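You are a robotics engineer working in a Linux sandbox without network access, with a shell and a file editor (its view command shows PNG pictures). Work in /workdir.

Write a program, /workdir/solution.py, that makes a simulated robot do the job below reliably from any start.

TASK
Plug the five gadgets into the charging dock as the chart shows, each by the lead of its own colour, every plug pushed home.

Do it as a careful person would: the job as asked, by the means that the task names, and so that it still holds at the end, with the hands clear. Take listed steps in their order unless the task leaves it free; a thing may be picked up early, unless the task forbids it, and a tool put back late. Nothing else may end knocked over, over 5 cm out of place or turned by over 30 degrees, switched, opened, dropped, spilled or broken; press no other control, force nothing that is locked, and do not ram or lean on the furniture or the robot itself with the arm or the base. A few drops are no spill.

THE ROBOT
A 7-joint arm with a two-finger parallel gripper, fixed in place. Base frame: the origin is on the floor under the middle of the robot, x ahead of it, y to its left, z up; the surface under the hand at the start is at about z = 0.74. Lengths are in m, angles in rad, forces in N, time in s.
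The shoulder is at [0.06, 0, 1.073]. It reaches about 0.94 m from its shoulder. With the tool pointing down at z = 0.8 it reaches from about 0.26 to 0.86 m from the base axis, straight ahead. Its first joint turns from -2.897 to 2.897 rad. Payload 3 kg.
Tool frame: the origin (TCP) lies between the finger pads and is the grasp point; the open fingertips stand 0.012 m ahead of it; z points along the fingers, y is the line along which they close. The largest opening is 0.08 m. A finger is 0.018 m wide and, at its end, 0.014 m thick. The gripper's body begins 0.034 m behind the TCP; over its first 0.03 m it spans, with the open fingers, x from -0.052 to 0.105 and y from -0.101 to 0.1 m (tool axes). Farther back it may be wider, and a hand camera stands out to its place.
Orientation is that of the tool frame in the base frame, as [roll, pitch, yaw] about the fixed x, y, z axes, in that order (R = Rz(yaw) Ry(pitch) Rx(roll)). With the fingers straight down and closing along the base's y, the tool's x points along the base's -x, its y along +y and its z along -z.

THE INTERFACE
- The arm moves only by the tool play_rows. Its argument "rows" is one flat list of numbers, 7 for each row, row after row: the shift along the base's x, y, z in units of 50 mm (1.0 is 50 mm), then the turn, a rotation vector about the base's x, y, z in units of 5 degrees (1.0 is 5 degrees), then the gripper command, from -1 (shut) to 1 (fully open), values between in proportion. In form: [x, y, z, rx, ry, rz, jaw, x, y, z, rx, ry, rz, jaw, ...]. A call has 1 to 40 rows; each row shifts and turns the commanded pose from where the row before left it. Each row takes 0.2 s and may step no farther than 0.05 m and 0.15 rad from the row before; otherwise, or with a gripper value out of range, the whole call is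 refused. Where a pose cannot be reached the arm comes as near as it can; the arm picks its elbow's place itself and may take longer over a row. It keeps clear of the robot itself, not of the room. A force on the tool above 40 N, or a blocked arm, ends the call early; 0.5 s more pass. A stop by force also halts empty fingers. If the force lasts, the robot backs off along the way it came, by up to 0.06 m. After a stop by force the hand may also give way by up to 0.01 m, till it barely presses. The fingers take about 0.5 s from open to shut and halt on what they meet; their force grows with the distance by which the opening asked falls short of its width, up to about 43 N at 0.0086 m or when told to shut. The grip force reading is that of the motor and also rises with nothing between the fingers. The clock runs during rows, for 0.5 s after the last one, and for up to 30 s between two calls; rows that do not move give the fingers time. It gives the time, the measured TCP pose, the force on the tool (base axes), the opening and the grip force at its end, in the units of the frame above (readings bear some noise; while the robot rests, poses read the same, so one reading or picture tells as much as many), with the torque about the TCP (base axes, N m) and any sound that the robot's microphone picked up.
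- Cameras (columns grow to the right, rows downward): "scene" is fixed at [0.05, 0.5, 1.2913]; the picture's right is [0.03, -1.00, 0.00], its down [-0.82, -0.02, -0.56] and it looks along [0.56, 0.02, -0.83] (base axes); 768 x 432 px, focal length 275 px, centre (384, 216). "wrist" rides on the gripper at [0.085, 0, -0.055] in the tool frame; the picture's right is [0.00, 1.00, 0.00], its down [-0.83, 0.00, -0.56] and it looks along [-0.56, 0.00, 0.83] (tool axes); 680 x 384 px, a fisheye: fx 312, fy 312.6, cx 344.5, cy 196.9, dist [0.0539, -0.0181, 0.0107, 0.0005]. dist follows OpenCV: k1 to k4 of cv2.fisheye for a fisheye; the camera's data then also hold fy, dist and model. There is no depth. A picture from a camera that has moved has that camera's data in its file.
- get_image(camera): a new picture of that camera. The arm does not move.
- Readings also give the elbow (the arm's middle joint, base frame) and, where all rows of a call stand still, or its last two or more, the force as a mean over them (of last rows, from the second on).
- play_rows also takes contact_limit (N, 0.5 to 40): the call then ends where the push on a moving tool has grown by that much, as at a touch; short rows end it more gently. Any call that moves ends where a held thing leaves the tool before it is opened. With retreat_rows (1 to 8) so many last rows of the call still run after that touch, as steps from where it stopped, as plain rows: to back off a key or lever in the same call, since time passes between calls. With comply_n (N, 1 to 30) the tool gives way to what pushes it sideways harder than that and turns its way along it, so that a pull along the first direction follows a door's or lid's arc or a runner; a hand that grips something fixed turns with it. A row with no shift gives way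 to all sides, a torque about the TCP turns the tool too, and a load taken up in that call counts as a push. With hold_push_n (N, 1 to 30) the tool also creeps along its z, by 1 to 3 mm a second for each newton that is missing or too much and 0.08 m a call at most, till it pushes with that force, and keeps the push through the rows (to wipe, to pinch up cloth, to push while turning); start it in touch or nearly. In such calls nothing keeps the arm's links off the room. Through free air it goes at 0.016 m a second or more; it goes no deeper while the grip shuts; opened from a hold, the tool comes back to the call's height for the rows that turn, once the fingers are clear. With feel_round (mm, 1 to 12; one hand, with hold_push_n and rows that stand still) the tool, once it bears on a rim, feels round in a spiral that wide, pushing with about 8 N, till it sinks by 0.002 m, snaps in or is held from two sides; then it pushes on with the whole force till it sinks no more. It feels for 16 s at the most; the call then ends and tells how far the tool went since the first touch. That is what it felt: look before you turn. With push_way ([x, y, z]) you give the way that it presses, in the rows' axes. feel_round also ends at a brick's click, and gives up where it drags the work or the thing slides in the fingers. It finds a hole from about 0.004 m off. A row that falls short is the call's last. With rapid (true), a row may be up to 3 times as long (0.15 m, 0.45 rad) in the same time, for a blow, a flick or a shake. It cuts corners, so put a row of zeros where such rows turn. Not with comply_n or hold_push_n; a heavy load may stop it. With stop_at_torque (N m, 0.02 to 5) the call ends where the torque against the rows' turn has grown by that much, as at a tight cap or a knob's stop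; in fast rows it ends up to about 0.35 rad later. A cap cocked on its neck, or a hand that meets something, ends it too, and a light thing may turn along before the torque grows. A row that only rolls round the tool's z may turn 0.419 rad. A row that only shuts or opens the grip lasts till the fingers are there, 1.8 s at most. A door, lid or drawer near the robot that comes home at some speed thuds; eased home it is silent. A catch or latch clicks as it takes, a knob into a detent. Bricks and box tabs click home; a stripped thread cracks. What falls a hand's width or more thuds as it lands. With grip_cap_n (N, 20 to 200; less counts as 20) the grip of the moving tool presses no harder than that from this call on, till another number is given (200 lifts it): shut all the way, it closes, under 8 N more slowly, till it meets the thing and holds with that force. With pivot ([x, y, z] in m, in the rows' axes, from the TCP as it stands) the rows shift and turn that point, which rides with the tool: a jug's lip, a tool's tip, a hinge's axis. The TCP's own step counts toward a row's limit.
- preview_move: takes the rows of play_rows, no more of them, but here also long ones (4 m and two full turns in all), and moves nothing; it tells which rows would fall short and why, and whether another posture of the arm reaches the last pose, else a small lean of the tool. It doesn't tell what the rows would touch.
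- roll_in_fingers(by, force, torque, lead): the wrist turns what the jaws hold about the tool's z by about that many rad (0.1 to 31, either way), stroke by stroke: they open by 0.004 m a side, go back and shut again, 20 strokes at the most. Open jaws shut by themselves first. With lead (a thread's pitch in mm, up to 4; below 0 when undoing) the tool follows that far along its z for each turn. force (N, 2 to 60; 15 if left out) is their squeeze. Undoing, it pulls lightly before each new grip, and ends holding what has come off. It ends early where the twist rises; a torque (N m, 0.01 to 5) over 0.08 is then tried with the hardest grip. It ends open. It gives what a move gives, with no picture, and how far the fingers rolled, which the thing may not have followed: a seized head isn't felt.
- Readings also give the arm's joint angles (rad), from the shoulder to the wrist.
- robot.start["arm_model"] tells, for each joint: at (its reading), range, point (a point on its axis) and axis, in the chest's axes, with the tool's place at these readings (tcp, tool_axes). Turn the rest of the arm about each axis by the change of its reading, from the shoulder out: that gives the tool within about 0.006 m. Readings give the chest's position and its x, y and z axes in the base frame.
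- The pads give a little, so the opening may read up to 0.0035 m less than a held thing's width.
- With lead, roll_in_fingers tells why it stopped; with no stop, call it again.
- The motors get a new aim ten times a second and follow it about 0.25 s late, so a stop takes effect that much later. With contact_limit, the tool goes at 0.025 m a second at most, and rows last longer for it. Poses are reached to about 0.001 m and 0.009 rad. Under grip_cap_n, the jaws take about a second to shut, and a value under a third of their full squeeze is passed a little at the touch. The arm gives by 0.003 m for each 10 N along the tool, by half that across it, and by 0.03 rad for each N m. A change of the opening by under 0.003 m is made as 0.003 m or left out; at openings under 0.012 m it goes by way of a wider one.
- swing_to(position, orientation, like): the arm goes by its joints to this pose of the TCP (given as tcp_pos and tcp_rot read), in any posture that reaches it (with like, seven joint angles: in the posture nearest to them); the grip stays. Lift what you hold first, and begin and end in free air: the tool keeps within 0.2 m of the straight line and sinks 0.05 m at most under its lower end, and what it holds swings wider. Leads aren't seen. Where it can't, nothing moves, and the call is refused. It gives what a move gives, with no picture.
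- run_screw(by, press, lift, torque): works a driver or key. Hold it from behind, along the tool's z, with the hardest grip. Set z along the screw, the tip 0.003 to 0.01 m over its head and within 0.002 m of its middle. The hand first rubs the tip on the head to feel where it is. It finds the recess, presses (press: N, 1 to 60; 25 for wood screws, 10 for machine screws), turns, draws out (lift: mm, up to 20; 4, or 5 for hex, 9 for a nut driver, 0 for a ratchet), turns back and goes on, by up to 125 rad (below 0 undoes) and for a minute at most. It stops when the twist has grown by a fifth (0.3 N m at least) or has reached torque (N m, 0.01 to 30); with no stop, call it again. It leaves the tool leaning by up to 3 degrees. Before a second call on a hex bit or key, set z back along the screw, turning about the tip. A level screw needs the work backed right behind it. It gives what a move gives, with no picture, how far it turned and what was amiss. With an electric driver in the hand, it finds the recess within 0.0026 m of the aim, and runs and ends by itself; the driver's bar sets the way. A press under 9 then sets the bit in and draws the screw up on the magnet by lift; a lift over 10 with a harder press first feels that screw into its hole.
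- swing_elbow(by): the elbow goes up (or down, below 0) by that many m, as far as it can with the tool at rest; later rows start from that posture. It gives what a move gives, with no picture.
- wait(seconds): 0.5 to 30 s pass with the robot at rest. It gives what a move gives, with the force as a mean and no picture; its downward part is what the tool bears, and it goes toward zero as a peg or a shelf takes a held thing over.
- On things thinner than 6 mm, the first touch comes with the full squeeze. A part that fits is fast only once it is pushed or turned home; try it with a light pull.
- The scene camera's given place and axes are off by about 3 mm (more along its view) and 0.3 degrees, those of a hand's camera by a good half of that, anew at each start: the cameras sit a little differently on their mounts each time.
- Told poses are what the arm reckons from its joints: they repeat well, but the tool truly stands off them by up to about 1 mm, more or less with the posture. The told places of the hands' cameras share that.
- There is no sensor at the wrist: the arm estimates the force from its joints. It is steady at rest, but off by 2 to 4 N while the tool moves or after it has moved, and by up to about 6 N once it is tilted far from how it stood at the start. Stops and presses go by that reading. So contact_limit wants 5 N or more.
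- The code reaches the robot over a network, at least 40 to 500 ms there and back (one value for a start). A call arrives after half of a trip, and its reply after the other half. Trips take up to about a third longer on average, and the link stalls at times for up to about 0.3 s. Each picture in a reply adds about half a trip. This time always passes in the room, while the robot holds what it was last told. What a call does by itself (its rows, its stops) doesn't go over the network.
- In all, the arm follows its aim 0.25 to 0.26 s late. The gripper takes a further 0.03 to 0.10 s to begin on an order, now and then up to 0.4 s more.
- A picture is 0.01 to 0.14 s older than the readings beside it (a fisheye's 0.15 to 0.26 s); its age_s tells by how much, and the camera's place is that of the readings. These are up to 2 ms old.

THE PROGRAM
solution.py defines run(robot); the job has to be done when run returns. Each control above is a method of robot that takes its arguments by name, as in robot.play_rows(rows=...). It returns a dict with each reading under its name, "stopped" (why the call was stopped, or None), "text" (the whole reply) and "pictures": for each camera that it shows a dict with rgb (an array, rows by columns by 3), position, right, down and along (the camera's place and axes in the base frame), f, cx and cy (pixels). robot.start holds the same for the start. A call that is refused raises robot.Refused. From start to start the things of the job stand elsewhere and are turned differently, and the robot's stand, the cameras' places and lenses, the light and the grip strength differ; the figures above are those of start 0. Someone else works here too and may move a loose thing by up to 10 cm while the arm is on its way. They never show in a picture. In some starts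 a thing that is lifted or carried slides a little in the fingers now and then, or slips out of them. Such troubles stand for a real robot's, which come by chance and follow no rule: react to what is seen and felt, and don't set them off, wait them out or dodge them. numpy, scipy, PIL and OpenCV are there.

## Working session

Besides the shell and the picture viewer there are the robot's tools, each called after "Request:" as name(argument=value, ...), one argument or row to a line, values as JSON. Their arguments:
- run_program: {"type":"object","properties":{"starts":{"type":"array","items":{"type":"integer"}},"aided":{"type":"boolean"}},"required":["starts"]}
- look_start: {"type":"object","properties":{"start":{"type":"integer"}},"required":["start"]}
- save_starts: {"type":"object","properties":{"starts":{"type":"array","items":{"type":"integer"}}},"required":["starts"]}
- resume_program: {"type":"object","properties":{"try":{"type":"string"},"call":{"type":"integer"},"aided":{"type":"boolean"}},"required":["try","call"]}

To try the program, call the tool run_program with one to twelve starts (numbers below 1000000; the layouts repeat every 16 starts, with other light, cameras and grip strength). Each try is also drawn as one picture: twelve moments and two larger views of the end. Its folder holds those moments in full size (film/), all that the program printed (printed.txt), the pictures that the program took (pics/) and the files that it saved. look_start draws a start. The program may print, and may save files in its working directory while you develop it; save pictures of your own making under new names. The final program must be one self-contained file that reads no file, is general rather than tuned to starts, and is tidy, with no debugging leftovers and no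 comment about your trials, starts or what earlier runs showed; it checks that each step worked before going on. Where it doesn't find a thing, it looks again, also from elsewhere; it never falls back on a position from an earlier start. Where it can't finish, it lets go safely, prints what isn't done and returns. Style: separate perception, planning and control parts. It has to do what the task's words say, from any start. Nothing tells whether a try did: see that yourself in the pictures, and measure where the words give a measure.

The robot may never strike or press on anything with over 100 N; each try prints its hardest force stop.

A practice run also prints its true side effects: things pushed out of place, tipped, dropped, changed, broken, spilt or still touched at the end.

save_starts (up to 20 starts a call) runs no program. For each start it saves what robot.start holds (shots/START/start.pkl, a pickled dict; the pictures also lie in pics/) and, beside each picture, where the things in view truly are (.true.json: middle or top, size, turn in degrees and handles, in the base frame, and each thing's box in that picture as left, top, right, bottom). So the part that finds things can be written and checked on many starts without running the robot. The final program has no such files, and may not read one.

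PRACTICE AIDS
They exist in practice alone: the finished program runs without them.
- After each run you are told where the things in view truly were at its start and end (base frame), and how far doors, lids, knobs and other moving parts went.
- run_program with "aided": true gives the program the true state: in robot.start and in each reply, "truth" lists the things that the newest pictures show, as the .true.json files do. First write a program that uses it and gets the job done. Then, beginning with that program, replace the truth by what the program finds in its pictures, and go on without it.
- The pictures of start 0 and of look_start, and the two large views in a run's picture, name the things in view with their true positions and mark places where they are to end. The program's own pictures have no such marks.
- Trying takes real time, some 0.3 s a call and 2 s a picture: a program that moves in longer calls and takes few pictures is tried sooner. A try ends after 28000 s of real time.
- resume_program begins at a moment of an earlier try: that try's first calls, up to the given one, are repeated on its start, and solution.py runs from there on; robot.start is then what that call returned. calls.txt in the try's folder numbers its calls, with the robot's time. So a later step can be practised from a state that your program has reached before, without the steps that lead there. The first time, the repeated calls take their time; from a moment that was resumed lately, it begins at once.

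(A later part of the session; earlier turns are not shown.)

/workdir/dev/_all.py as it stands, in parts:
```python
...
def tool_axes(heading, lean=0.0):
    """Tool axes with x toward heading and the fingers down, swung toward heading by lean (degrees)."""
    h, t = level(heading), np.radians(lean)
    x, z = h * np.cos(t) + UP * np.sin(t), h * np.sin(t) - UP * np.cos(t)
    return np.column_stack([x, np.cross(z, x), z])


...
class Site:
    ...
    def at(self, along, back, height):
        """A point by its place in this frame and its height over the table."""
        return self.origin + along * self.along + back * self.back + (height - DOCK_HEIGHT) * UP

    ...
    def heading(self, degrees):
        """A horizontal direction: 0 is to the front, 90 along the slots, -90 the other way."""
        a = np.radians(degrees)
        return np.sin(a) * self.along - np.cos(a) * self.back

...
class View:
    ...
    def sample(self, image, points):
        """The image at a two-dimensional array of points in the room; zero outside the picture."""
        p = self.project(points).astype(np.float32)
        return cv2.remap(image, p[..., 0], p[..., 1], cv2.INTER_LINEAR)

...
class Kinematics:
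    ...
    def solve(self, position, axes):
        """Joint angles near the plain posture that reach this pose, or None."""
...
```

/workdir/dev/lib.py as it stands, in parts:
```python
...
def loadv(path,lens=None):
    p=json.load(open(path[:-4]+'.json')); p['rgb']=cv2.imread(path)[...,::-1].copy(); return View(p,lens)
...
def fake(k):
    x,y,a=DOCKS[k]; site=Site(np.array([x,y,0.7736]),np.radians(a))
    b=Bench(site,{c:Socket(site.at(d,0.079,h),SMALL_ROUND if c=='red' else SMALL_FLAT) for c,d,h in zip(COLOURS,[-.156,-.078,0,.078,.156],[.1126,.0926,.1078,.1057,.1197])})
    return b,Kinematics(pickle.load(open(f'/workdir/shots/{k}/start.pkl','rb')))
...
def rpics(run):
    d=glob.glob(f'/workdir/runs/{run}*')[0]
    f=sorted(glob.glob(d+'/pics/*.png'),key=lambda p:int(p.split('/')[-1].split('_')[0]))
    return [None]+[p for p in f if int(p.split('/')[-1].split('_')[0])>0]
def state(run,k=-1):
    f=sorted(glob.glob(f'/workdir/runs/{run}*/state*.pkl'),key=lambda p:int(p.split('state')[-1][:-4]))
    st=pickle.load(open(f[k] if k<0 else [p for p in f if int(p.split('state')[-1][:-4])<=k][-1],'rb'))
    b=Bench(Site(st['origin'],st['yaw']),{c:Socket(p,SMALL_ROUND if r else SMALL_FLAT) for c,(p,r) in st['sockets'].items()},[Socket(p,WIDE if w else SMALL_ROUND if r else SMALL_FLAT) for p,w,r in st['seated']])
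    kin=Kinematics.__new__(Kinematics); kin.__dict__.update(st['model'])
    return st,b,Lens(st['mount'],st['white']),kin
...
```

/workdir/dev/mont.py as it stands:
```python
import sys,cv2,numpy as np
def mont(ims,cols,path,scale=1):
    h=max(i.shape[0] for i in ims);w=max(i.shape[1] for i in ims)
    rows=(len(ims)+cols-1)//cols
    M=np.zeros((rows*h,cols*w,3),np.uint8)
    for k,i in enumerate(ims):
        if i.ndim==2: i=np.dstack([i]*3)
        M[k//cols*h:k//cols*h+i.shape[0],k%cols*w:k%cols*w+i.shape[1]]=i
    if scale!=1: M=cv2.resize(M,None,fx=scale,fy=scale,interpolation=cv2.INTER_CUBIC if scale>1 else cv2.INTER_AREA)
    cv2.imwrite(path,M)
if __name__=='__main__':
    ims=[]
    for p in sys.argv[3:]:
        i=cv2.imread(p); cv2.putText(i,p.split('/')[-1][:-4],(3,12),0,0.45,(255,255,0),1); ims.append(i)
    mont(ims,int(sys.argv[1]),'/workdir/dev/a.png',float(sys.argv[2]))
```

View /workdir/dev/a.png

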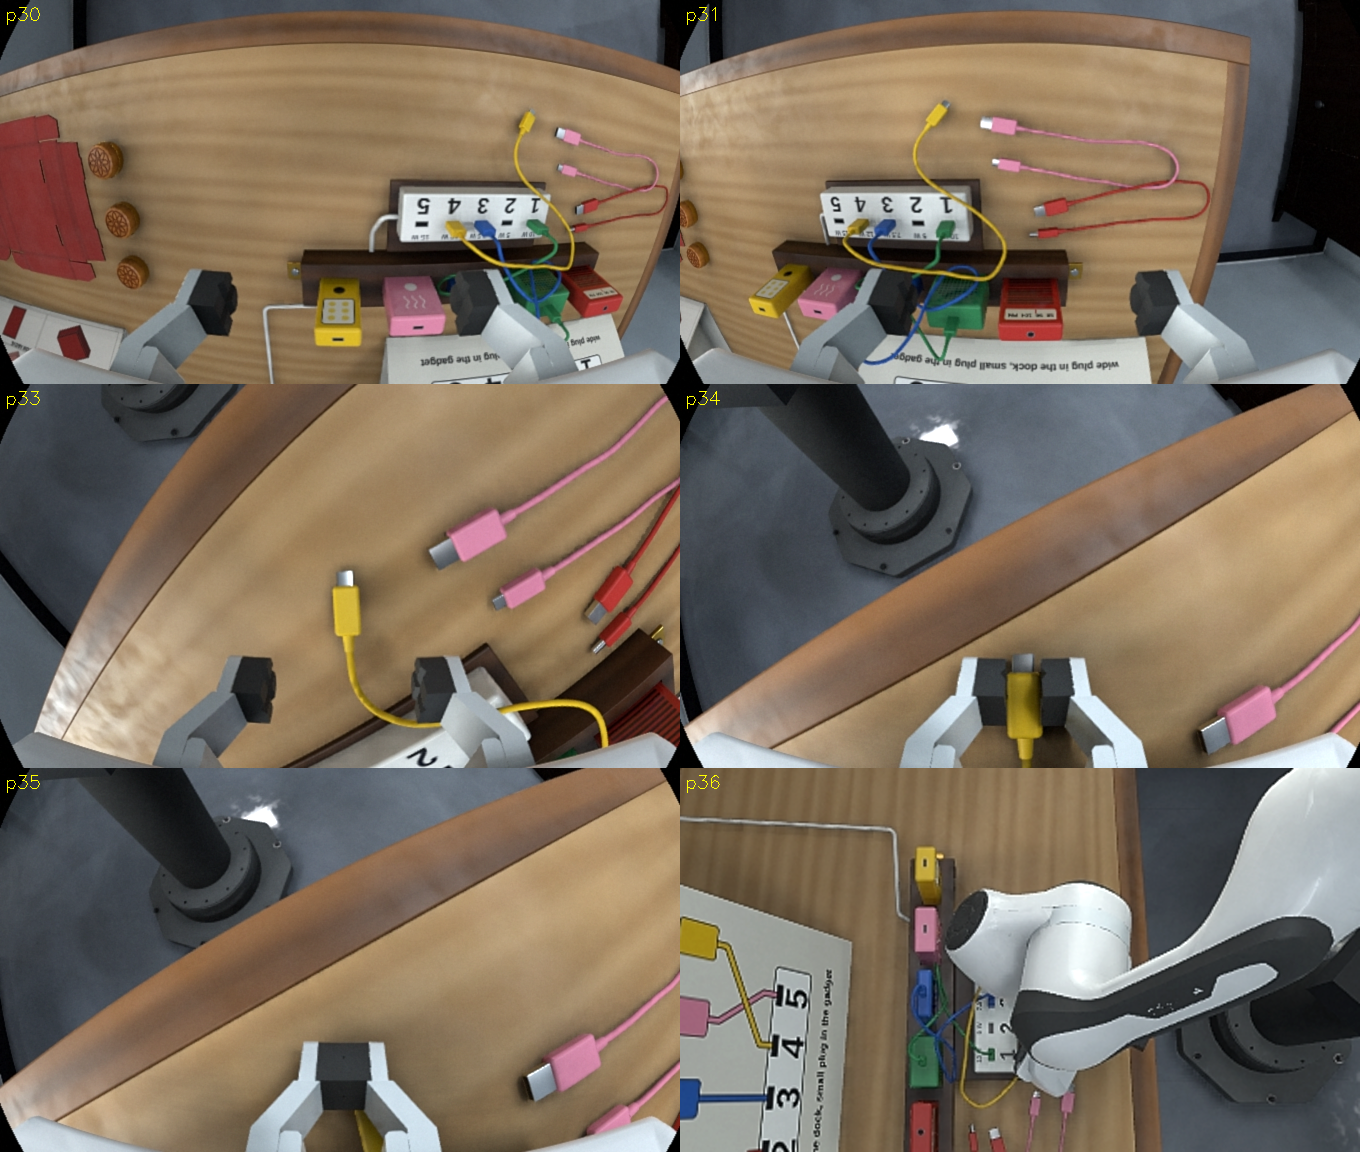

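```bash
cd /workdir/dev; python3 ov.py 044 045 046 2>&1 | cut -c1-190; grep -h -E "pressed|along|shut" ../runs/045*/log.txt ../runs/046*/log.txt | cut -c1-150
```

```text
== 044_start18
27p7 red W [-201 -10] hd124 >W p0 |44 14.8(0.6) ~23 laid H. HOME
85p14 red r [42 -115] hd19 >r p-11 |79 8.6(1.1) !97 there is no room to turn plug, as 
112p21 red r [23 -165] hd8 >r p-2 |42 8.6(-3.4) ~19 H. HOME
169p28 blue W [-40 -142] hd86 >W p0 |90 14.8(-0.1) !181 there is no room to turn plug, as 
197p35 blue W [18 -171] hd90 p-1 >W p0 |44 14.8(0.1) ~25 laid H................ !282 plug did not find hole again
313p48 pink W [-121 -175] hd88 p-1 >W p0 |44 14.8(1.1) ~23 laid H. HOME
374p55 pink s [101 -99] hd9 >s p-14 |75 7.0(1.2) !386 there is no room to turn plug, as 
401p62 pink sE [67 -138] hd-11 p-1 >sE p-17 |41 7.0(0.5) ~27 H. HOME
455p69 yellow W [144 -52] hd-114 >W p0 |44 14.8(0.2) ~22 laid H. HOME
513p76 yellow sE [174 -107] hd122 p1 >sE p6 dn3.3 dn2.3 |57 0.0 !524 fingers missed plug
536p82 yellow s [226 -117] hd102 >s p0 |43 11.3(0.9) ~22 H. HOME
590p89 green WE [127 -173] hd-24 >WE p0 |69 8.2(-12.2) |69 8.2(3.2) |69 8.2(2.6) !612 plug is not held squarely by its r
627p98 green WE [177 -173] hd16 >WE p0 |44 8.2(1.2) ~2 !656 hand has no room at socket
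671p106 green W [217 -177] hd-45 >W p-12 |38 14.8(0.3) ~27 laid H. HOME
732p113 green s [-75 -117] hd14 >s p-2 |76 11.3(1.0) !744 there is no room to turn plug, as 
759p120 green s [-99 -169] hd14 >s p0 |44 11.3(-0.2) ~21 H. HOME
812p127 blue WE [38 -108] hd-16 >WE p-10 |68 8.2(0.3) !824 hand has no room at socket
839p134 blue WE [22 7] hd7 p-2 !839 hand has no room round plug or its
849p138 blue W [-17 8] hd27 p-3 !849 hand has no room round plug or its
859p142 blue W [-17 8] hd26 p-3 !859 hand has no room round plug or its
869p146 blue WE [22 7] hd6 p-2 !869 hand has no room round plug or its
879p150 blue W [-17 8] hd27 p-3 !879 hand has no room round plug or its
889p154 blue W [-17 8] hd27 p-3 !889 hand has no room round plug or its
899p158 blue W [-17 8] hd26 p-3 !899 hand has no room round plug or its
909p162 blue W [-17 8] hd27 p-3 !909 hand has no room round plug or its
919p166 blue W [-18 8] hd27 p-3 !919 hand has no room round plug or its
== 044_start19
26p7 green W [162 -140] hd-90 >W p0 |44 15.0(0.7) ~24 laid H. HOME
84p14 green s [-14 -118] hd7 >s p-16 |73 11.5(1.5) !96 there is no room to turn plug, as 
111p21 green s [17 -164] hd13 >s p-2 |42 11.5(-3.9) ~34 H. HOME
164p28 blue W [-92 -176] hd94 >W p0 |43 15.0(1.1) ~28 laid H... HOME
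228p35 blue s [3 -116] hd5 >s p-15 |43 10.9(-2.3) ~29 H............ !312 plug would not go home STOP
326p44 blue s [-40 -148] hd-26 >s p0 |90 13.0 |90 13.0 |90 13.0 !340 plug is not held squarely by its r
355p50 blue s [-1 -151] hd-31 >sE p-0 |77 13.3 |77 13.3 |77 13.3 !369 plug is not held squarely by its r
384p56 blue s [-57 -148] hd-41 >s p0 |89 13.0 |89 13.0 |89 13.0 !398 plug is not held squarely by its r
414p62 blue s [-19 -159] hd-37 >s p0 |44 13.2 |44 13.2 |44 13.2 !428 plug is not held squarely by its r
443p68 blue s [-92 -157] hd-56 >s p0 |77 11.2(2.3) !455 there is no room to turn plug, as 
470p75 yellow W [42 -130] hd-119 >W p0 |43 15.1(-0.1) ~25 laid H. HOME
528p82 yellow s [-55 -109] hd-42 >s p-21 |43 11.5(0.4) ~22 H........ HOME
597p89 pink W [-128 -99] hd80 >W p0 |43 15.0(1.2) ~26 laid H. HOME
655p96 pink s [128 -97] hd13 >s p-8 |81 11.5(0.6) !667 there is no room to turn plug, as 
682p103 pink s [120 -151] hd6 >s p-15 |36 10.9(-1.6) ~34 ~28 ~12 STOP !771 plug is not square between fingers
782p113 pink s [170 -132] hd2 >s p-17 |33 13.2 |33 13.3 |33 13.3 !796 plug is not held squarely by its r
811p119 pink s [120 -161] hd-5 >s p-20 |23 10.9(-3.9) ~21 H....... HOME(nosnap)
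884p126 red W [-146 -77] hd84 >W p0 |43 15.1(-0.5) ~28 laid H.. HOME
945p133 red r [18 -106] hd13 >r p-15 |75 8.7(2.1) !957 there is no room to turn plug, as 
972p140 red r [22 -162] hd-0 p-1 >r p-7 |36 8.5(-4.4) ~30 H. HOME
1027p147 blue s [-118 -152] hd-59 >s p0 |43 13.2 |43 13.2 |43 13.2 !1041 plug is not held squarely by its r
1057p153 blue s [-59 -169] hd-29 >sE p0 |44 13.3 |44 13.3 |44 13.3 !1071 plug is not held squarely by its r
1086p159 blue sE [-0 -165] hd-26 >sE p0 |43 13.3 |43 13.3 |43 13.3 !1100 plug is not held squarely by its r
1116p165 blue s [-59 -152] hd-29 >s p0 |78 13.0 |78 11.2(1.4) !1130 there is no room to turn plug, as 
1144p172 blue s [-114 -162] hd-30 >s p-2 |41 11.4(0.2) ~22 H...... HOME regrip SHORT SHORT
1263p193 pink None STOP !1265 fingers did not get round seated p SHORT
1285p200 pink None regrip pulled laid H. HOME
1317p203 pink sE [70 -46] hd-110 !1317 hand has no room round plug regrip pulled laid H. HOME
1353p208 pink sE [104 -42] hd-82 p-1 !1353 hand has no room round plug regrip pulled laid H. HOME
1390p213 pink sE [99 -43] hd-87 p-1 !1390 hand has no room round plug regrip pulled laid H. HOME
1426p218 pink sE [62 -46] hd-110 !1426 hand has no room round plug regrip pulled laid H. HOME
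1462p223 pink s [87 -43] hd-95 !1462 hand has no room round plug regrip pulled laid H. HOME
1498p228 pink sE [97 -42] hd-86 !1498 hand has no room round plug regrip pulled laid H..... HOME
== 044_start23
26p7 green W [99 -134] hd-118 >W p0 |44 15.2(0.1) ~26 laid H. HOME
84p14 green s [20 -122] hd18 >s p-20 |38 11.7(-0.6) ~31 H.. HOME
140p21 pink W [-206 -101] hd101 >W p0 |44 15.2(0.9) ~25 laid H. HOME
198p28 pink sE [129 -110] hd13 >sE p-17 |72 7.3(0.7) !210 there is no room to turn plug, as 
225p35 pink sE [179 -151] hd13 p-1 >sE p-17 |40 7.3(0.4) ~31 H. HOME
279p42 blue W [-71 -140] hd110 >W p0 |44 15.2(0.2) ~26 laid H. HOME
336p49 blue sE [50 -115] hd15 >sE p-20 |44 7.3(0.5) ~30 H.... HOME
398p56 red W [-154 -18] hd99 >W p0 dn3.2 dn3.2 |65 15.2 !408 plug has to be laid elsewhere firs
423p62 red W [-149 -146] hd98 >W p0 |43 15.2(-1.2) ~28 laid H. HOME
481p69 red r [31 -118] hd15 >r p-14 |75 12.1 |75 12.1 |75 12.1 !495 plug is not held squarely by its r
510p75 red r [2 -166] hd0 >r p-1 |42 8.8(-3.0) ~30 H. HOME
564p82 yellow W [160 -24] hd-94 >W p0 dn2.0 dn2.0 |65 15.2(-6.8) |65 15.2(3.6) |65 15.2(2.6) !586 plug is not held squarely by its r
602p91 yellow W [160 -149] hd-73 >W p0 |44 15.2(0.1) ~25 laid H. HOME
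659p98 yellow sE [61 -124] hd10 >sE p-21 |36 7.0(1.1) ~29 H.... JAM JAM HOME
747p110 blue s [60 53] hd-100 p1 !747 hand has no room round plug STOP !753 fingers did not get round seated p
764p116 blue s [61 53] hd-102 p2 !764 hand has no room round plug regrip pulled laid H. HOME
800p121 blue s [58 -111] hd89 p-1 >s p0 |89 11.7(1.3) !812 there is no room to turn plug, as 
828p128 blue s [19 -151] hd83 p-1 >s p0 |44 11.7(1.0) ~26 H.... HOME
912p141 blue None regrip pulled laid H......... !954 plug would not go home
968p146 blue W [5 -133] hd121 p-2 >W p-15 |35 14.7(9.3) |35 15.2(2.0) ~28 laid H !1013 nothing was touched THUD THUD again
== 044_start26
26p7 green W [47 -175] hd-104 >W p0 |43 15.2(0.7) SHORT SHORT SHORT ~35 laid H................ !112 plug did not find hole again
143p20 pink W [-185 -90] hd86 >W p0 dn1.8 dn1.8 |44 15.2(0.9) ~28 laid H. HOME
201p27 pink sE [104 -126] hd8 >sE p-16 |42 7.1(0.3) ~32 H. HOME
253p34 blue W [-178 -181] hd76 >W p0 |44 15.2(0.1) ~27 laid H...... HOME
322p41 blue sE [62 -106] hd26 >sE p-21 |43 7.1(0.7) ~33 ~30 H.. HOME
396p49 red W [-77 -129] hd93 >W p0 |44 15.2(0.3) ~27 laid H. HOME
454p56 red r [74 -113] hd37 >r p-16 |74 8.7(1.7) !466 there is no room to turn plug, as 
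481p63 red r [79 -168] hd32 p1 >r p0 |44 8.7(0.9) ~26 H. HOME
534p70 yellow W [135 -127] hd-68 >W p0 |44 15.2(0.6) ~27 laid H. HOME
591p77 yellow s [72 -121] hd17 >s p-18 |71 11.5(-0.7) !603 there is no room to turn plug, as 
619p84 yellow s [100 -112] hd-1 p1 >sE p0 |89 13.1 |89 13.1 |89 13.1 !633 plug is not held squarely by its r
649p90 yellow s [108 -128] hd7 p1 >sE p-1 |76 13.6 |76 13.3 |76 13.3 !663 plug is not held squarely by its r
678p96 yellow s [169 -127] hd20 >s p0 |89 13.1 |89 13.1 |89 13.1 !692 plug is not held squarely by its r
708p102 yellow s [109 -117] hd0 p1 >sE p-5 |60 13.3 |60 13.3 |60 13.3 !722 plug is not held squarely by its r
737p108 yellow s [131 -137] hd8 >s p0 |77 13.6 |77 13.6 |78 13.6 !751 plug is not held squarely by its r
766p114 green W [-36 -172] hd-7 >W p-17 |40 15.4(0.7) ~21 laid H. HOME
825p121 green s [-106 -143] hd-31 >s p0 |89 11.5(0.9) !837 there is no room to turn plug, as 
853p128 green s [-158 -145] hd-35 >s p0 |43 11.5(0.1) SHORT !866 plug was held up on its way
882p135 green s [-191 -109] hd-53 >s p-4 |39 11.5(-0.9) SHORT SHORT ~44 H. HOME
936p142 yellow s [169 -129] hd19 >s p0 |78 11.5(-1.4) !948 there is no room to turn plug, as 
963p149 yellow s [96 -123] hd1 p1 >sE p-1 |64 13.3 |64 13.1 |64 12.6 !977 plug is not held squarely by its r
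991p155 yellow s [54 -147] hd-12 p-1 >s p0 |78 13.1 |78 13.1 |78 13.1 !1005 plug is not held squarely by its r
1020p161 yellow s [-20 -155] hd-34 >s p-1 |77 11.5(1.3) !1032 there is no room to turn plug, as 
1048p168 yellow s [44 -154] hd-18 >s p0 |44 13.3 |44 13.1 |44 13.1 !1062 plug is not held squarely by its r
1077p174 yellow s [102 -142] hd4 >sE p-2 |63 7.4(-1.1) !1089 there is no room to turn plug, as 
1126p187 blue None regrip pulled laid H !1139 nothing was touched again
1169p196 blue W [-0 -174] hd12 >W p0 |44 17.0 |44 17.3 |44 17.3 !1183 plug is not held squarely by its r
1198p202 blue W [-98 -171] hd34 >W p-13 |31 17.0 |31 17.0 |31 16.8 !1212 plug is not held squarely by its r
1227p208 blue W [-179 -150] hd44 p1 >W p0 |65 17.3 |65 17.3 |65 17.3 !1241 plug is not held squarely by its r
1256p214 blue W [-122 -171] hd13 >W p0 |44 17.3 |44 17.3 |44 17.0 !1270 plug is not held squarely by its r
1284p220 blue W [-239 -151] hd53 >W p0 |44 17.3 |44 17.3 |44 17.3 !1298 plug is not held squarely by its r
1313p226 blue W [-191 -167] hd51 p1 >W p-11 |33 17.0 |33 17.0 |33 16.8 !1327 plug is not held squarely by its r
1342p232 blue W [-150 -164] hd51 >WE p-16 |41 16.8 |41 16.6 |41 16.6 !1356 plug is not held squarely by its r
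1371p238 blue W [-112 -147] hd43 >W p0 |77 17.0 |77 17.0 |77 17.0 !1385 plug is not held squarely by its r
1400p244 blue W [-196 -136] hd63 >W p0 |44 17.0 |44 16.8 |44 17.0 !1414 plug is not held squarely by its r
1430p250 blue W [-150 -180] hd51 >WE p-23 dn1.3 dn1.3 |42 16.6 |42 16.1(-0.1) ~37 !1462 hand has no room at socket
1490p261 red WE [-67 24] hd-109 p-1 !1490 hand has no room round plug
1500p265 red WE [-67 24] hd-109 p-1 !1500 hand has no room round plug
1510p269 red WE [-67 24] hd-108 p-1 !1510 hand has no room round plug
1520p273 red W [-64 23] hd65 !1520 hand has no room round plug
== 044_start29
26p7 red W [-72 -134] hd121 >W p0 |44 15.0(0.2) ~23 laid H. HOME
88p14 red r [0 -124] hd32 >r p-15 |74 9.0(2.0) !100 there is no room to turn plug, as 
115p21 red r [-30 -151] hd12 >r p-6 |38 8.3(-4.1) ~21 H. HOME
170p28 pink W [-158 -116] hd95 >W p0 dn1.6 dn1.6 |44 15.4(-0.5) ~26 laid H. HOME
229p35 pink sE [69 -137] hd-13 p-1 >sE p-18 |39 7.0(0.7) ~29 H.... HOME
288p42 blue W [-229 -124] hd93 p-1 >W p0 |43 15.0(0.6) ~22 laid H....... JAM !364 plug would not go home
379p52 blue W [-3 -151] hd-3 >W p-10 |39 15.4(-7.7) |39 15.4(-1.4) ~27 laid H.. HOME
444p60 blue s [17 -119] hd35 >s p-8 |82 11.8(0.7) !456 there is no room to turn plug, as 
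471p67 blue s [-5 -146] hd10 >s p-15 |36 11.5(-0.4) ~33 H. HOME
523p74 yellow W [188 -19] hd-80 >W p-4 dn2.0 dn1.7 |65 15.4(-3.9) !536 there is no room to turn plug, as 
551p81 yellow W [179 -148] hd-70 >W p0 |43 15.4(2.0) ~31 laid H........ HOME(nosnap) THUD
638p88 yellow sE [24 -53] hd14 !638 hand has no room round plug regrip pulled !646 plug is not square between fingers
657p94 green W [121 -145] hd-65 >W p0 |90 15.4(-0.3) !669 there is no room to turn plug, as 
685p101 green W [158 -172] hd-60 >W p0 |44 15.0(0.6) ~31 laid H. HOME
742p108 green s [-36 -128] hd2 >s p0 |89 12.8 |89 12.8 |89 12.8 !756 plug is not held squarely by its r
771p114 green s [-0 -144] hd3 >s p0 |78 11.8(1.1) !783 there is no room to turn plug, as 
798p121 green s [-43 -150] hd-6 >s p0 |90 11.8(0.8) !810 there is no room to turn plug, as 
826p128 green s [-0 -151] hd3 >s p0 |44 11.5(-1.2) ~34 H.. HOME
940p153 blue sE [42 51] hd45 p1 !940 hand has no room round plug STOP !946 fingers did not get round seated p
958p159 blue sE [39 50] hd57 p1 !958 hand has no room round plug regrip pulled laid H.......... !1005 plug would not go home
1019p166 blue WE [-4 -166] hd58 >W p12 !1025 plug is no longer where it was
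1037p172 blue WE [-2 -161] hd72 >WE p27 !1043 plug is no longer where it was
1055p178 blue WE [-1 -161] hd72 >WE p24 !1061 plug is no longer where it was
1073p184 blue WE [-1 -161] hd72 >WE p20 !1079 plug is no longer where it was
1090p190 blue WE [-2 -162] hd71 >WE p27 !1096 plug is no longer where it was
1107p196 blue WE [-1 -161] hd70 >WE p24 !1113 plug is no longer where it was
== 044_start31
27p7 green W [88 -170] hd-81 >W p0 |43 15.2(0.9) ~28 laid H. HOME
85p14 green s [16 -119] hd19 >s p-18 |71 11.5(0.6) !97 there is no room to turn plug, as 
112p21 green s [-22 -157] hd-17 >s p-13 |37 11.5(-0.2) ~30 H.... !163 plug would not go home STOP
185p33 green None regrip pulled laid H.. HOME
229p39 green None regrip pulled laid H. HOME
270p45 green None regrip pulled laid H... HOME
315p51 green None regrip pulled laid H. HOME
347p54 pink W [-198 -111] hd86 >W p0 |44 15.2(-0.7) ~24 laid H. HOME
406p61 pink sE [141 -101] hd32 >sE p-14 |63 7.1(-3.3) !418 there is no room to turn plug, as 
433p68 pink sE [179 -152] hd21 p-1 >sE p-18 |39 7.1(0.5) ~27 H.... HOME
497p75 blue W [-181 -192] hd86 >W p0 |44 15.2(-0.1) ~23 laid H.. HOME
557p82 blue s [-26 -140] hd-14 STOP !558 hand did not get over plug
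569p86 blue s [-26 -140] hd-14 STOP !570 hand did not get over plug
581p90 blue s [-26 -140] hd-13 STOP !582 hand did not get over plug
593p94 blue s [-26 -140] hd-14 STOP !594 hand did not get over plug
605p98 blue s [-26 -139] hd-13 STOP !606 hand did not get over plug
617p102 blue s [-26 -140] hd-14 STOP !618 hand did not get over plug
629p106 red W [-76 -120] hd120 >W p0 |44 15.2(-0.2) STOP ~57 !662 it is not clear how plug sits in f
677p114 yellow W [146 -80] hd-96 >W p0 |44 15.2(1.8) ~27 laid H................ !765 plug did not find hole again
796p127 red W [-82 -171] hd119 >W p0 |44 15.2(1.3) ~21 laid H. HOME
856p134 red r [-7 -159] hd17 >r p23 !862 plug is no longer where it was
874p140 red r [-7 -159] hd17 >r p25 !880 plug is no longer where it was
891p146 red r [-7 -159] hd17 >r p26 !897 plug is no longer where it was
909p152 red r [-7 -159] hd17 >r p24 !915 plug is no longer where it was
926p158 red r [-6 -159] hd17 >r p39 !932 plug is no longer where it was
943p164 blue sE [-18 -112] hd-22 p-1 >s p-10 |67 11.7(1.3) !955 there is no room to turn plug, as  THUD
970p171 green sE [-54 -229] hd149 p-1 !970 hand did not get over plug
980p175 red r [-95 -201] hd1 >r p-14 |37 8.7(-0.1) ~28 H. HOME
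1034p182 blue s [-73 -139] hd-31 >s p-20 |44 13.6 |44 13.3 |44 13.3 !1048 plug is not held squarely by its r
1063p188 blue s [-103 -154] hd-37 p1 >s p-20 |37 11.5(-1.0) ~28 H. HOME
== 045_start19
26p7 green W [163 -140] hd-91 >W p0 |44 15.1(-0.0) ~25 laid H.. HOME
87p14 green s [-16 -119] hd7 >s p-18 |60 10.9 P |44 11.4(-0.0) ~41 H.. HOME
148p21 blue W [-92 -176] hd94 >W p0 |44 15.0(1.5) ~27 laid H. JAM JAM HOME
217p30 blue s [-1 -124] hd3 >s p-9 |56 11.2 P |44 11.2(1.4) !249 nothing was touched again
== 046_start19
89p3 green s [-16 -119] hd7 >s p-16 |61 11.2 P |43 11.4(0.0) ~34 H..... HOME
158p10 blue W [-92 -176] hd94 >W p0 |44 15.1(0.4) ~28 laid H. HOME
216p17 blue s [-2 -123] hd2 >s p-10 |55 11.2 P |44 11.5(-1.6) ~36 H. HOME
278p24 yellow W [42 -130] hd-119 >W p0 |43 15.1(-0.1) ~26 laid H. HOME
338p31 yellow s [-55 -111] hd-42 >s p-19 |58 11.4 P |43 11.5(-15.3) !360 fingers missed plug
[37 t63 p9] shut W a=44.1 yaw=-0.0 hold[-6.2  0.   9.3] tip[17.3 -0.  33.6] m0.00 45.89 15.1mm 38.90
[39 t64 p10] along -0.0mm W a=44.1 yaw=-0.0 hold[-6.2 -0.   9.3] tip[17.3 -0.1 33.5] m0.00
[98 t162 p16] shut s a=60.2 yaw=0.0 hold[-8.9 -0.  10.5] tip[15.1  0.  24.3] m0.00 11.86 10.9mm 38.90
[101 t170 p16] pressed 3.0mm [-6.4 -8.9 31.2] 11.4mm
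[102 t171 p16] shut s a=44.0 yaw=-0.1 hold[-5.1  0.  10.4] tip[14.2 -0.  30.4] m0.00 46.01 11.4mm 38.80
[104 t172 p17] along -0.0mm s a=44.0 yaw=-0.1 hold[-6.2 -0.2  9.3] tip[13.1 -0.2 29.3] m0.00
[159 t268 p23] shut W a=44.1 yaw=-0.2 hold[-5.8  0.  10.3] tip[17.7 -0.1 34.5] m0.00 45.89 15.0mm 39.20
[161 t269 p24] along 1.5mm W a=44.1 yaw=-0.2 hold[-5.4  0.2 10.7] tip[18.1  0.  34.9] m0.00
[228 t381 p32] shut s a=56.0 yaw=-0.2 hold[-9.9  0.  10.2] tip[13.1 -0.1 25.7] m0.00 24.98 11.2mm 38.60
[231 t390 p32] pressed 1.4mm [-5.4 -6.3 23.8] 11.5mm
[232 t391 p32] shut s a=44.3 yaw=-0.2 hold[-6.2  0.  11.4] tip[13.2 -0.1 31.3] m0.00 45.67 11.2mm 38.40
[234 t392 p33] along 1.4mm s a=44.3 yaw=-0.2 hold[-6.2 -0.2 11.4] tip[13.2 -0.3 31.2] m0.00
[100 t166 p5] shut s a=61.3 yaw=-0.0 hold[-9.2  0.  10.3] tip[15.1 -0.  23.6] m0.00 12.09 11.2mm 38.90
[103 t174 p5] pressed 0.9mm [-3.8 -4.7 17.3] 11.8mm
[106 t179 p5] shut s a=43.9 yaw=0.3 hold[-5.8 -0.  11.3] tip[13.5  0.1 31.3] m0.00 46.12 11.4mm 38.90
[108 t180 p6] along 0.0mm s a=43.9 yaw=0.3 hold[-7.  -0.2 10.1] tip[12.3 -0.1 30.1] m0.00
[169 t291 p12] shut W a=44.0 yaw=-0.1 hold[-5.8  0.   9.1] tip[17.7 -0.1 33.3] m0.00 46.01 15.1mm 39.00
[171 t292 p13] along 0.4mm W a=44.0 yaw=-0.1 hold[-5.6 -0.   9.2] tip[17.8 -0.1 33.5] m0.00
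[227 t389 p19] shut s a=55.4 yaw=-0.0 hold[-9.6  0.   9.9] tip[13.3 -0.  25.6] m0.00 24.92 11.2mm 39.00
[230 t397 p19] pressed 0.1mm [-2.2 -3.2 19.3] 12.0mm
[233 t401 p19] shut s a=44.2 yaw=-0.0 hold[-5.6  0.  10.2] tip[13.7 -0.  30. ] m0.00 45.78 11.5mm 39.00
[235 t402 p20] along -1.6mm s a=44.2 yaw=-0.0 hold[-7.4 -0.2  8.3] tip[11.9 -0.2 28.2] m0.00
[289 t496 p26] shut W a=43.9 yaw=-0.2 hold[-6.4  0.   8.4] tip[17.  -0.1 32.8] m0.00 46.12 15.1mm 39.00
[291 t497 p27] along -0.1mm W a=43.9 yaw=-0.2 hold[-6.   0.1  8.8] tip[17.4 -0.1 33.2] m0.00
[349 t600 p33] shut s a=58.4 yaw=0.1 hold[-10.1  -0.   10.1] tip[13.5  0.  24.7] m0.00 11.97 11.4mm 39.20
[352 t610 p33] pressed 1.6mm [-4.2 -4.1 23. ] 11.8mm
[355 t614 p33] shut s a=43.9 yaw=0.1 hold[-7.  -0.  10.8] tip[12.2  0.  30.8] m0.00 46.12 11.5mm 39.00
[357 t615 p34] along -15.3mm s a=43.9 yaw=0.1 hold[-18.   -1.1  -0.6] tip[ 1.2 -1.  19.4] m0.00
```

```bash
cd /workdir/dev; cat lib.py; cat t38.py; cat ../src/m_kin.py; ls ../shots | head -40; cat ed.py
```

```text
import sys,glob,json,pickle,cv2,numpy as np,os
from mont import mont
np.set_printoptions(precision=4,suppress=True,linewidth=200)
_src=''.join(open(f).read() for f in sorted(glob.glob('/workdir/src/[a-y]_*.py')))
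open('/workdir/dev/_all.py','w').write(_src)
from _all import *
def loadv(path,lens=None):
    p=json.load(open(path[:-4]+'.json')); p['rgb']=cv2.imread(path)[...,::-1].copy(); return View(p,lens)
def pics(run,cam='wrist'): return sorted(glob.glob(glob.glob(f'/workdir/runs/{run}*')[0]+f'/pics/*_{cam}.png'),key=lambda p:int(p.split('/')[-1].split('_')[0]))
PAL={'red':(0,0,255),'green':(0,255,0),'blue':(255,60,0),'pink':(255,100,255),'yellow':(0,255,255)}
def colmap(v):
    o=np.repeat((v.light*60)[...,None],3,2)
    for k,c in PAL.items(): m=v.colour(k)[...,None]; o=o*(1-m)+m*np.array(c)
    return o.clip(0,255).astype(np.uint8)
def bright(v): return np.ascontiguousarray((v.rgb/v.lens.white*230).clip(0,255).astype(np.uint8)[...,::-1])
def draw(im,v,plug,col=(255,255,255),k=1):
    for part in plug.parts():
        h=cv2.convexHull((v.project(part)*k*16+(k-1)*8).astype(np.int32)); cv2.polylines(im,[h],True,col,1,cv2.LINE_AA,4)
def crop(v,plug,size=0.07,out=220,im=None,plugs=None):
    c=v.project(plug.centre); s=size/2*v.focal[0]/np.linalg.norm(plug.centre-v.place); k=out/2/s
    M=np.array([[k,0,out/2-k*c[0]],[0,k,out/2-k*c[1]]]); o=cv2.warpAffine(bright(v) if im is None else im,M,(out,out),flags=cv2.INTER_CUBIC)
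    for pl in ([plug] if plugs is None else plugs):
      for part in pl.parts():
        h=cv2.convexHull(((v.project(part)*k+M[:,2])*16).astype(np.int32)); cv2.polylines(o,[h],True,(255,255,255),1,cv2.LINE_AA,4)
    return o
def name(s): return 'W' if s==WIDE else 'r' if s==SMALL_ROUND else 's'
def cal(r):
    o,y,m,w=pickle.load(open(glob.glob(f'/workdir/runs/{r}')[0]+'/cal.pkl','rb'))[:4]; return Site(o,y),Lens(m,w)
DOCKS={0:(0.473,0.501,-45),1:(0.367,0.535,-45),2:(0.402,0.57,-45),3:(0.474,0.571,-45),7:(0.508,0.465,-45),9:(0.508,0.536,-45),10:(0.367,0.466,-45),13:(0.472,0.361,-45),15:(0.638,-0.08,-90)}
def fake(k):
    x,y,a=DOCKS[k]; site=Site(np.array([x,y,0.7736]),np.radians(a))
    b=Bench(site,{c:Socket(site.at(d,0.079,h),SMALL_ROUND if c=='red' else SMALL_FLAT) for c,d,h in zip(COLOURS,[-.156,-.078,0,.078,.156],[.1126,.0926,.1078,.1057,.1197])})
    return b,Kinematics(pickle.load(open(f'/workdir/shots/{k}/start.pkl','rb')))
def fakegrip(shape,a,edge=False):
    ax=np.array([np.sin(np.radians(a)),0,np.cos(np.radians(a))]); y=np.array([0,-1.,0])
    return Plug(shape,np.array([-0.0068,0,0.0096])+HOLD_BEHIND*ax,np.column_stack([ax,y,np.cross(ax,y)]),edge)
import re
def rpics(run):
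    d=glob.glob(f'/workdir/runs/{run}*')[0]
    f=sorted(glob.glob(d+'/pics/*.png'),key=lambda p:int(p.split('/')[-1].split('_')[0]))
    return [None]+[p for p in f if int(p.split('/')[-1].split('_')[0])>0]
def state(run,k=-1):
    f=sorted(glob.glob(f'/workdir/runs/{run}*/state*.pkl'),key=lambda p:int(p.split('state')[-1][:-4]))
    st=pickle.load(open(f[k] if k<0 else [p for p in f if int(p.split('state')[-1][:-4])<=k][-1],'rb'))
    b=Bench(Site(st['origin'],st['yaw']),{c:Socket(p,SMALL_ROUND if r else SMALL_FLAT) for c,(p,r) in st['sockets'].items()},[Socket(p,WIDE if w else SMALL_ROUND if r else SMALL_FLAT) for p,w,r in st['seated']])
    kin=Kinematics.__new__(Kinematics); kin.__dict__.update(st['model'])
    return st,b,Lens(st['mount'],st['white']),kin
def toolpose(v,st):
    c0,c1=st['camera']; axes=v.told_axes.T@c1; return v.told_place-axes@c0,axes
def mkgrip(kind,a,hold):
    shape={'W':WIDE,'s':SMALL_FLAT,'r':SMALL_ROUND}[kind[0]]
    ax=np.array([np.sin(np.radians(a)),0,np.cos(np.radians(a))]); y=np.array([0,-1.,0])
    return Plug(shape,np.array(hold)/1000+HOLD_BEHIND*ax,np.column_stack([ax,y,np.cross(ax,y)]),kind.endswith('E'))
def events(run,what):
    col=None
    for l in open(glob.glob(f'/workdir/runs/{run}*')[0]+'/log.txt'):
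        if m:=re.search(r'next (\w+)',l): col=m[1]
        if m:=re.match(r'\[(\d+) t\d+ p(\d+)\] (%s) (\w+) a=([-\d.]+) yaw=\S+ hold\[(.*?)\]'%what,l):
            yield int(m[1]),int(m[2]),m[3],col,mkgrip(m[4],float(m[5]),[float(x) for x in m[6].split()])
from lib import *
import _all,time
_all.note=lambda *a:None
hd=lambda s,x: round(np.degrees(np.arctan2(x@s.along,-x@s.back)))
for lay in (1,3,10,13,15):
  b,k=fake(lay); s=b.site; b.seated=[Socket(s.slot(i),WIDE) for i in range(1,6)]; room=Room(b)
  for d,slot,col in ((-0.03,1,'green'),(0.03,3,'blue'),(0.12,5,'pink')):
    t=time.time()
    pl=lying(SMALL_FLAT,s.at(d,-0.115,0),s.heading(10),s.table,False,np.radians(-16)); gr=plan_grasp(room,k,pl,0); grip=gr.plug.seen_from(*gr.pose)
    fl=plan_flattening(room,k,grip,gr.pose,s.slot(slot)); g2=fl.plug.seen_from(*fl.pose)
    w=best_hold_angle(room,k,g2,b.sockets[col],False); sp=plan_prop(room,k,g2,fl.pose,s.slot(slot),w-hold_angle(g2))
    print(lay,d,'lean',round(tool_lean(gr.pose[1])),'a',round(hold_angle(grip)),'flat',s.local(fl.plug.centre),hd(s,fl.plug.axis),'want',w,'prop',sp and (s.local(sp[0]),hd(s,sp[1])),round(time.time()-t,1))
  g=mkgrip('W',26,[-7,0,10])
  print('  lean touch',[ (p:=plan_leaning_touch(Room(b.without(Socket(s.slot(i),WIDE))),k,g,s.slot(i)-0.016*s.back,s.heading(0))) and round(tool_lean(p[1])+26) for i in range(1,6)],
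     [(p:=plan_leaning_touch(room,k,mkgrip('s',26,[-7,0,10]),x.place+0.0115*s.along,s.heading(0))) and round(tool_lean(p[1])+26) for x in b.sockets.values()])
# ======================================================================================================
# Planning
# ======================================================================================================

class Kinematics:
    """The arm's joints, from the model that the robot tells."""

    def __init__(self, start):
        model, chest = start["arm_model"], np.array(start["chest axes"], float).T
        origin = np.array(start["chest position"], float)
        self.rest, self.limits = np.array(model["at"]), np.array(model["range"])
        self.limits[3, 0] = max(self.limits[3, 0], 0.7)         # the elbow stays a little bent
        self.axes = np.array([unit(chest @ a) for a in model["axis"]])
        self.points = np.array(model["point"]) @ chest.T + origin
        self.tcp, self.tool = chest @ model["tcp"] + origin, chest @ np.array(model["tool_axes"]).T

    def forward(self, joints):
        """The TCP, the tool's axes, and each joint's axis and a point on it."""
        r, t, axes, points = np.eye(3), np.zeros(3), [], []
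        steps = Rotation.from_rotvec(self.axes * (joints - self.rest)[:, None]).as_matrix()
        for axis, point, step in zip(self.axes, self.points, steps):
            axes.append(r @ axis)
            points.append(r @ point + t)
            t, r = t + r @ (point - step @ point), r @ step
        return r @ self.tcp + t, r @ self.tool, np.array(axes), np.array(points)

    def plain_posture(self, position, axes):
        """Elbow up, facing the position, with the last joint turned the way that its range allows."""
        offset = position - self.points[0]
        joints = np.array([np.arctan2(offset[1], offset[0]), 0.4, 0, 1.9, 0, 0.85, 0])
        flat, heading = self.forward(joints)[1], level(axes[:, 0])
        middle = self.limits[6].mean()
        twist = np.arctan2(heading @ flat[:, 1], heading @ flat[:, 0])
        joints[6] = (twist - middle + np.pi) % (2 * np.pi) - np.pi + middle
        return joints

    def solve(self, position, axes):
        """Joint angles near the plain posture that reach this pose, or None."""
        low, high = self.limits[:, 0] + 0.06, self.limits[:, 1] - 0.06
        joints = np.clip(self.plain_posture(position, axes), low, high)
        for _ in range(40):
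            tcp, tool, joint_axes, points = self.forward(joints)
            error = np.r_[position - tcp, 0.3 * turn_between(tool, axes)]
            if np.linalg.norm(error) < 5e-4:
                return joints if abs(joints[0]) < 2.0 else None         # farther round, the elbow meets the robot's body
            jacobian = np.vstack([np.cross(joint_axes, tcp - points).T, 0.3 * joint_axes.T])
            for _ in range(3):
                step = jacobian.T @ np.linalg.solve(jacobian @ jacobian.T + 2e-4 * np.eye(6), error)
                stuck = ((joints <= low) & (step < 0)) | ((joints >= high) & (step > 0))
                if not stuck.any():
                    break
                jacobian[:, stuck] = 0
            joints = np.clip(joints + step * min(1.0, 0.3 / max(np.abs(step).max(), 1e-9)), low, high)
        return None

    def heading_change(self, from_position, from_axes, to_position, to_axes):
        """The turn about the vertical between two poses, the way round that the last joint can go."""
        a, b = self.plain_posture(from_position, from_axes), self.plain_posture(to_position, to_axes)
        return (b[0] - a[0]) - (b[6] - a[6])

    def line(self, start, goal, step=0.03):
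        """Poses on the straight way from one pose to another, at most a row apart."""
        (p0, r0), (p1, r1) = start, goal
        swing = self.heading_change(p0, r0, p1, r1)
        rest = turn_between(r0, turn(-swing * UP) @ r1)
        count = int(max(1, np.ceil(np.linalg.norm(p1 - p0) / step), np.ceil((abs(swing) + np.linalg.norm(rest)) / 0.13)))
        return [(p0 + (p1 - p0) * s, turn(swing * s * UP) @ turn(rest * s) @ r0) for s in np.arange(1, count + 1) / count]

    def reaches(self, *poses):
        return all(self.solve(*pose) is not None for pose in poses)


0
1
10
11
12
13
14
15
2
3
4
5
6
7
8
9
def sub(f,a,b,n=1):
    f='/workdir/src/'+f; s=open(f).read(); assert s.count(a)>=1,(f,a); open(f,'w').write(s.replace(a,b) if n==0 else s.replace(a,b,n))
def between(f,a,b,new):
    f='/workdir/src/'+f; s=open(f).read(); i=s.index(a); j=s.index(b,i+1) if b else len(s); open(f,'w').write(s[:i]+new+s[j:])
```

```bash
cd /workdir/dev; cp -r ../src src_old4; cat > t40.py <<'E'
from lib import *
import _all
_all.note=lambda *a:None
# table edge from the table views of several runs
for run in ['043_start17','043_start18','043_start19','043_start20','043_start23','043_start24','043_start25','043_start26','043_start29','043_start31']:
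    st,b,lens,kin=state(run); s=b.site; P=rpics(run)
    out=[]
    for p in P[6:8]:
        v=loadv(p,lens)
        for d in (-0.15,0,0.15):
            ns=np.arange(-0.27,-0.17,0.001); pts=np.array([[s.at(d+e,n,0) for e in np.linspace(-0.02,0.02,9)] for n in ns])
            c=v.sample((v.rgb/lens.white).astype(np.float32),pts).mean(1); w=(c[:,0]-c[:,2])/c.sum(1)
            k=np.argmax(np.convolve(w,[1,1,1,-1,-1,-1],'same')[4:-4])+4
            out.append(round(ns[k]*1000))
    print(run,s.origin.round(3),round(np.degrees(s.yaw),1),out)
for lay in (0,1,2,3,7,9,10,13,15):
  b,k=fake(lay); s=b.site
  print('layout',lay)
  for lean in (-60,-75,-90,-100):
    row=''
    for d in (-0.15,-0.075,0,0.075,0.15):
      row+=' '+''.join('x' if (j:=k.solve(s.at(d,-0.205,0.025),tool_axes(s.heading(h),lean))) is None else '.' for h in (-45,-30,-15,0,15,30,45))
    j=k.solve(s.at(0,-0.205,0.025),tool_axes(s.heading(0),lean))
    print('  ',lean,row,None if j is None else j.round(2))
print(k.limits)
E
python3 t40.py
```

```text
043_start17 [0.366 0.537 0.774] -45.1 [-266, -266, -221, -220, -266, -266]
043_start18 [0.403 0.571 0.774] -44.9 [-266, -266, -220, -221, -266, -266]
043_start19 [0.472 0.572 0.774] -45.1 [-178, -266, -266, -266, -266, -221]
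043_start20 [0.367 0.538 0.774] -45.0 [-266, -266, -221, -221, -266, -266]
043_start23 [0.508 0.467 0.774] -45.1 [-220, -266, -266, -266, -266, -221]
043_start24 [0.508 0.465 0.774] -44.9 [-266, -266, -221, -221, -266, -266]
043_start25 [0.507 0.538 0.774] -44.8 [-221, -266, -266, -266, -266, -220]
043_start26 [0.367 0.466 0.774] -44.9 [-266, -266, -220, -221, -266, -266]
043_start29 [0.473 0.36  0.774] -45.1 [-221, -266, -266, -266, -266, -220]
043_start31 [ 0.639 -0.081  0.774] -89.9 [-266, -266, -221, -221, -266, -266]
layout 0
   -60  xxxxxxx xxxxxxx xxxxxx. xxxxxx. xxxxx.. None
   -75  xxxxxxx xxxxxxx xxxxxx. xxxxx.. xxxxx.. None
   -90  xxxxxxx xxxxxxx xxxxxxx xxxxxx. xxxxx.. None
   -100  ...xx.. ....... ....... ......x ....... [ 1.82  1.04 -0.39  2.55 -2.28  1.77 -2.6 ]
layout 1
   -60  xxxxxxx xxxxxxx xxxxxxx xxxxxxx xxxxxx. None
   -75  xxxxxxx xxxxxxx xxxxxxx xxxxxx. xxxxxx. None
   -90  xxxxxxx xxxxxxx xxxxxxx xxxxxxx xxxxxx. None
   -100  ..xxxx. ...xxx. ...xx.. .....x. ....x.. None
layout 2
   -60  xxxxxxx xxxxxxx xxxxxxx xxxxxxx xxxxxx. None
   -75  xxxxxxx xxxxxxx xxxxxxx xxxxxx. xxxxxx. None
   -90  xxxxxxx xxxxxxx xxxxxxx xxxxxxx xxxxxx. None
   -100  ..xxxx. ...xx.. ....x.. ....... ....x.. [ 1.99  0.98 -0.36  2.46 -2.14  1.64 -2.76]
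layout 3
   -60  xxxxxxx xxxxxxx xxxxxxx xxxxxx. xxxxxx. None
   -75  xxxxxxx xxxxxxx xxxxxx. xxxxxx. xxxxx.. None
   -90  xxxxxxx xxxxxxx xxxxxxx xxxxxx. xxxxxx. None
   -100  ...xx.. ....x.. ....... ....... ......x [ 1.88  1.03 -0.45  2.41 -2.29  1.62 -2.7 ]
layout 7
   -60  xxxxxxx xxxxxxx xxxxxx. xxxxx.. xxxxx.. None
   -75  xxxxxxx xxxxxx. xxxxxx. xxxxx.. xxxx... None
   -90  xxxxxxx xxxxxxx xxxxxx. xxxxx.. xxxxx.. None
   -100  ....x.. ....... ....... ......x .....x. [ 1.71  1.08 -0.41  2.58 -2.37  1.86 -2.54]
layout 9
   -60  xxxxxxx xxxxxxx xxxxxx. xxxxxx. xxxxx.. None
   -75  xxxxxxx xxxxxxx xxxxxx. xxxxxx. xxxxx.. None
   -90  xxxxxxx xxxxxxx xxxxxxx xxxxxx. xxxxx.. None
   -100  ...xx.. ....... ....... ......x ......x [ 1.8   1.06 -0.47  2.45 -2.36  1.69 -2.63]
layout 10
   -60  xxxxxxx xxxxxxx xxxxxxx xxxxxx. xxxxx.. None
   -75  xxxxxxx xxxxxxx xxxxxxx xxxxxx. xxxxx.. None
   -90  xxxxxxx xxxxxxx xxxxxxx xxxxxx. xxxxx.. None
   -100  ..xxxx. ...xx.x ....xx. ....x.. ...x..x [ 1.99  1.   -0.18  2.65 -1.96  1.82 -2.61]
layout 13
   -60  xxxxxxx xxxxxx. xxxxx.. xxxxx.. xxxx... None
   -75  xxxxxxx xxxxxx. xxxxx.. xxxx... xxxx... None
   -90  xxxxxxx xxxxxx. xxxxx.. xxxx... xxxx... None
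   -100  ....xx. ....x.. ...x..x ...x.x. ..x...x None
layout 15
   -60  ..xxxxx .xxxxx. xxxxx.. xxxx... xxxx... None
   -75  xxxxxx. xxxxx.. .xxxx.. xxxx... xxxx... None
   -90  xxxxxx. xxxxxx. xxxxx.. xxxx... xxxx... None
   -100  .....x. ....x.x ...x..x ...x.xx ....xxx None
[[-2.8623  2.8623]
 [-1.7279  1.7279]
 [-2.8623  2.8623]
 [ 0.7     3.0369]
 [-2.8623  2.8623]
 [-0.576   3.1241]
 [-3.6477  2.0769]]/workdir/dev/t40.py:12: RuntimeWarning: invalid value encountered in divide
  c=v.sample((v.rgb/lens.white).astype(np.float32),pts).mean(1); w=(c[:,0]-c[:,2])/c.sum(1)
```

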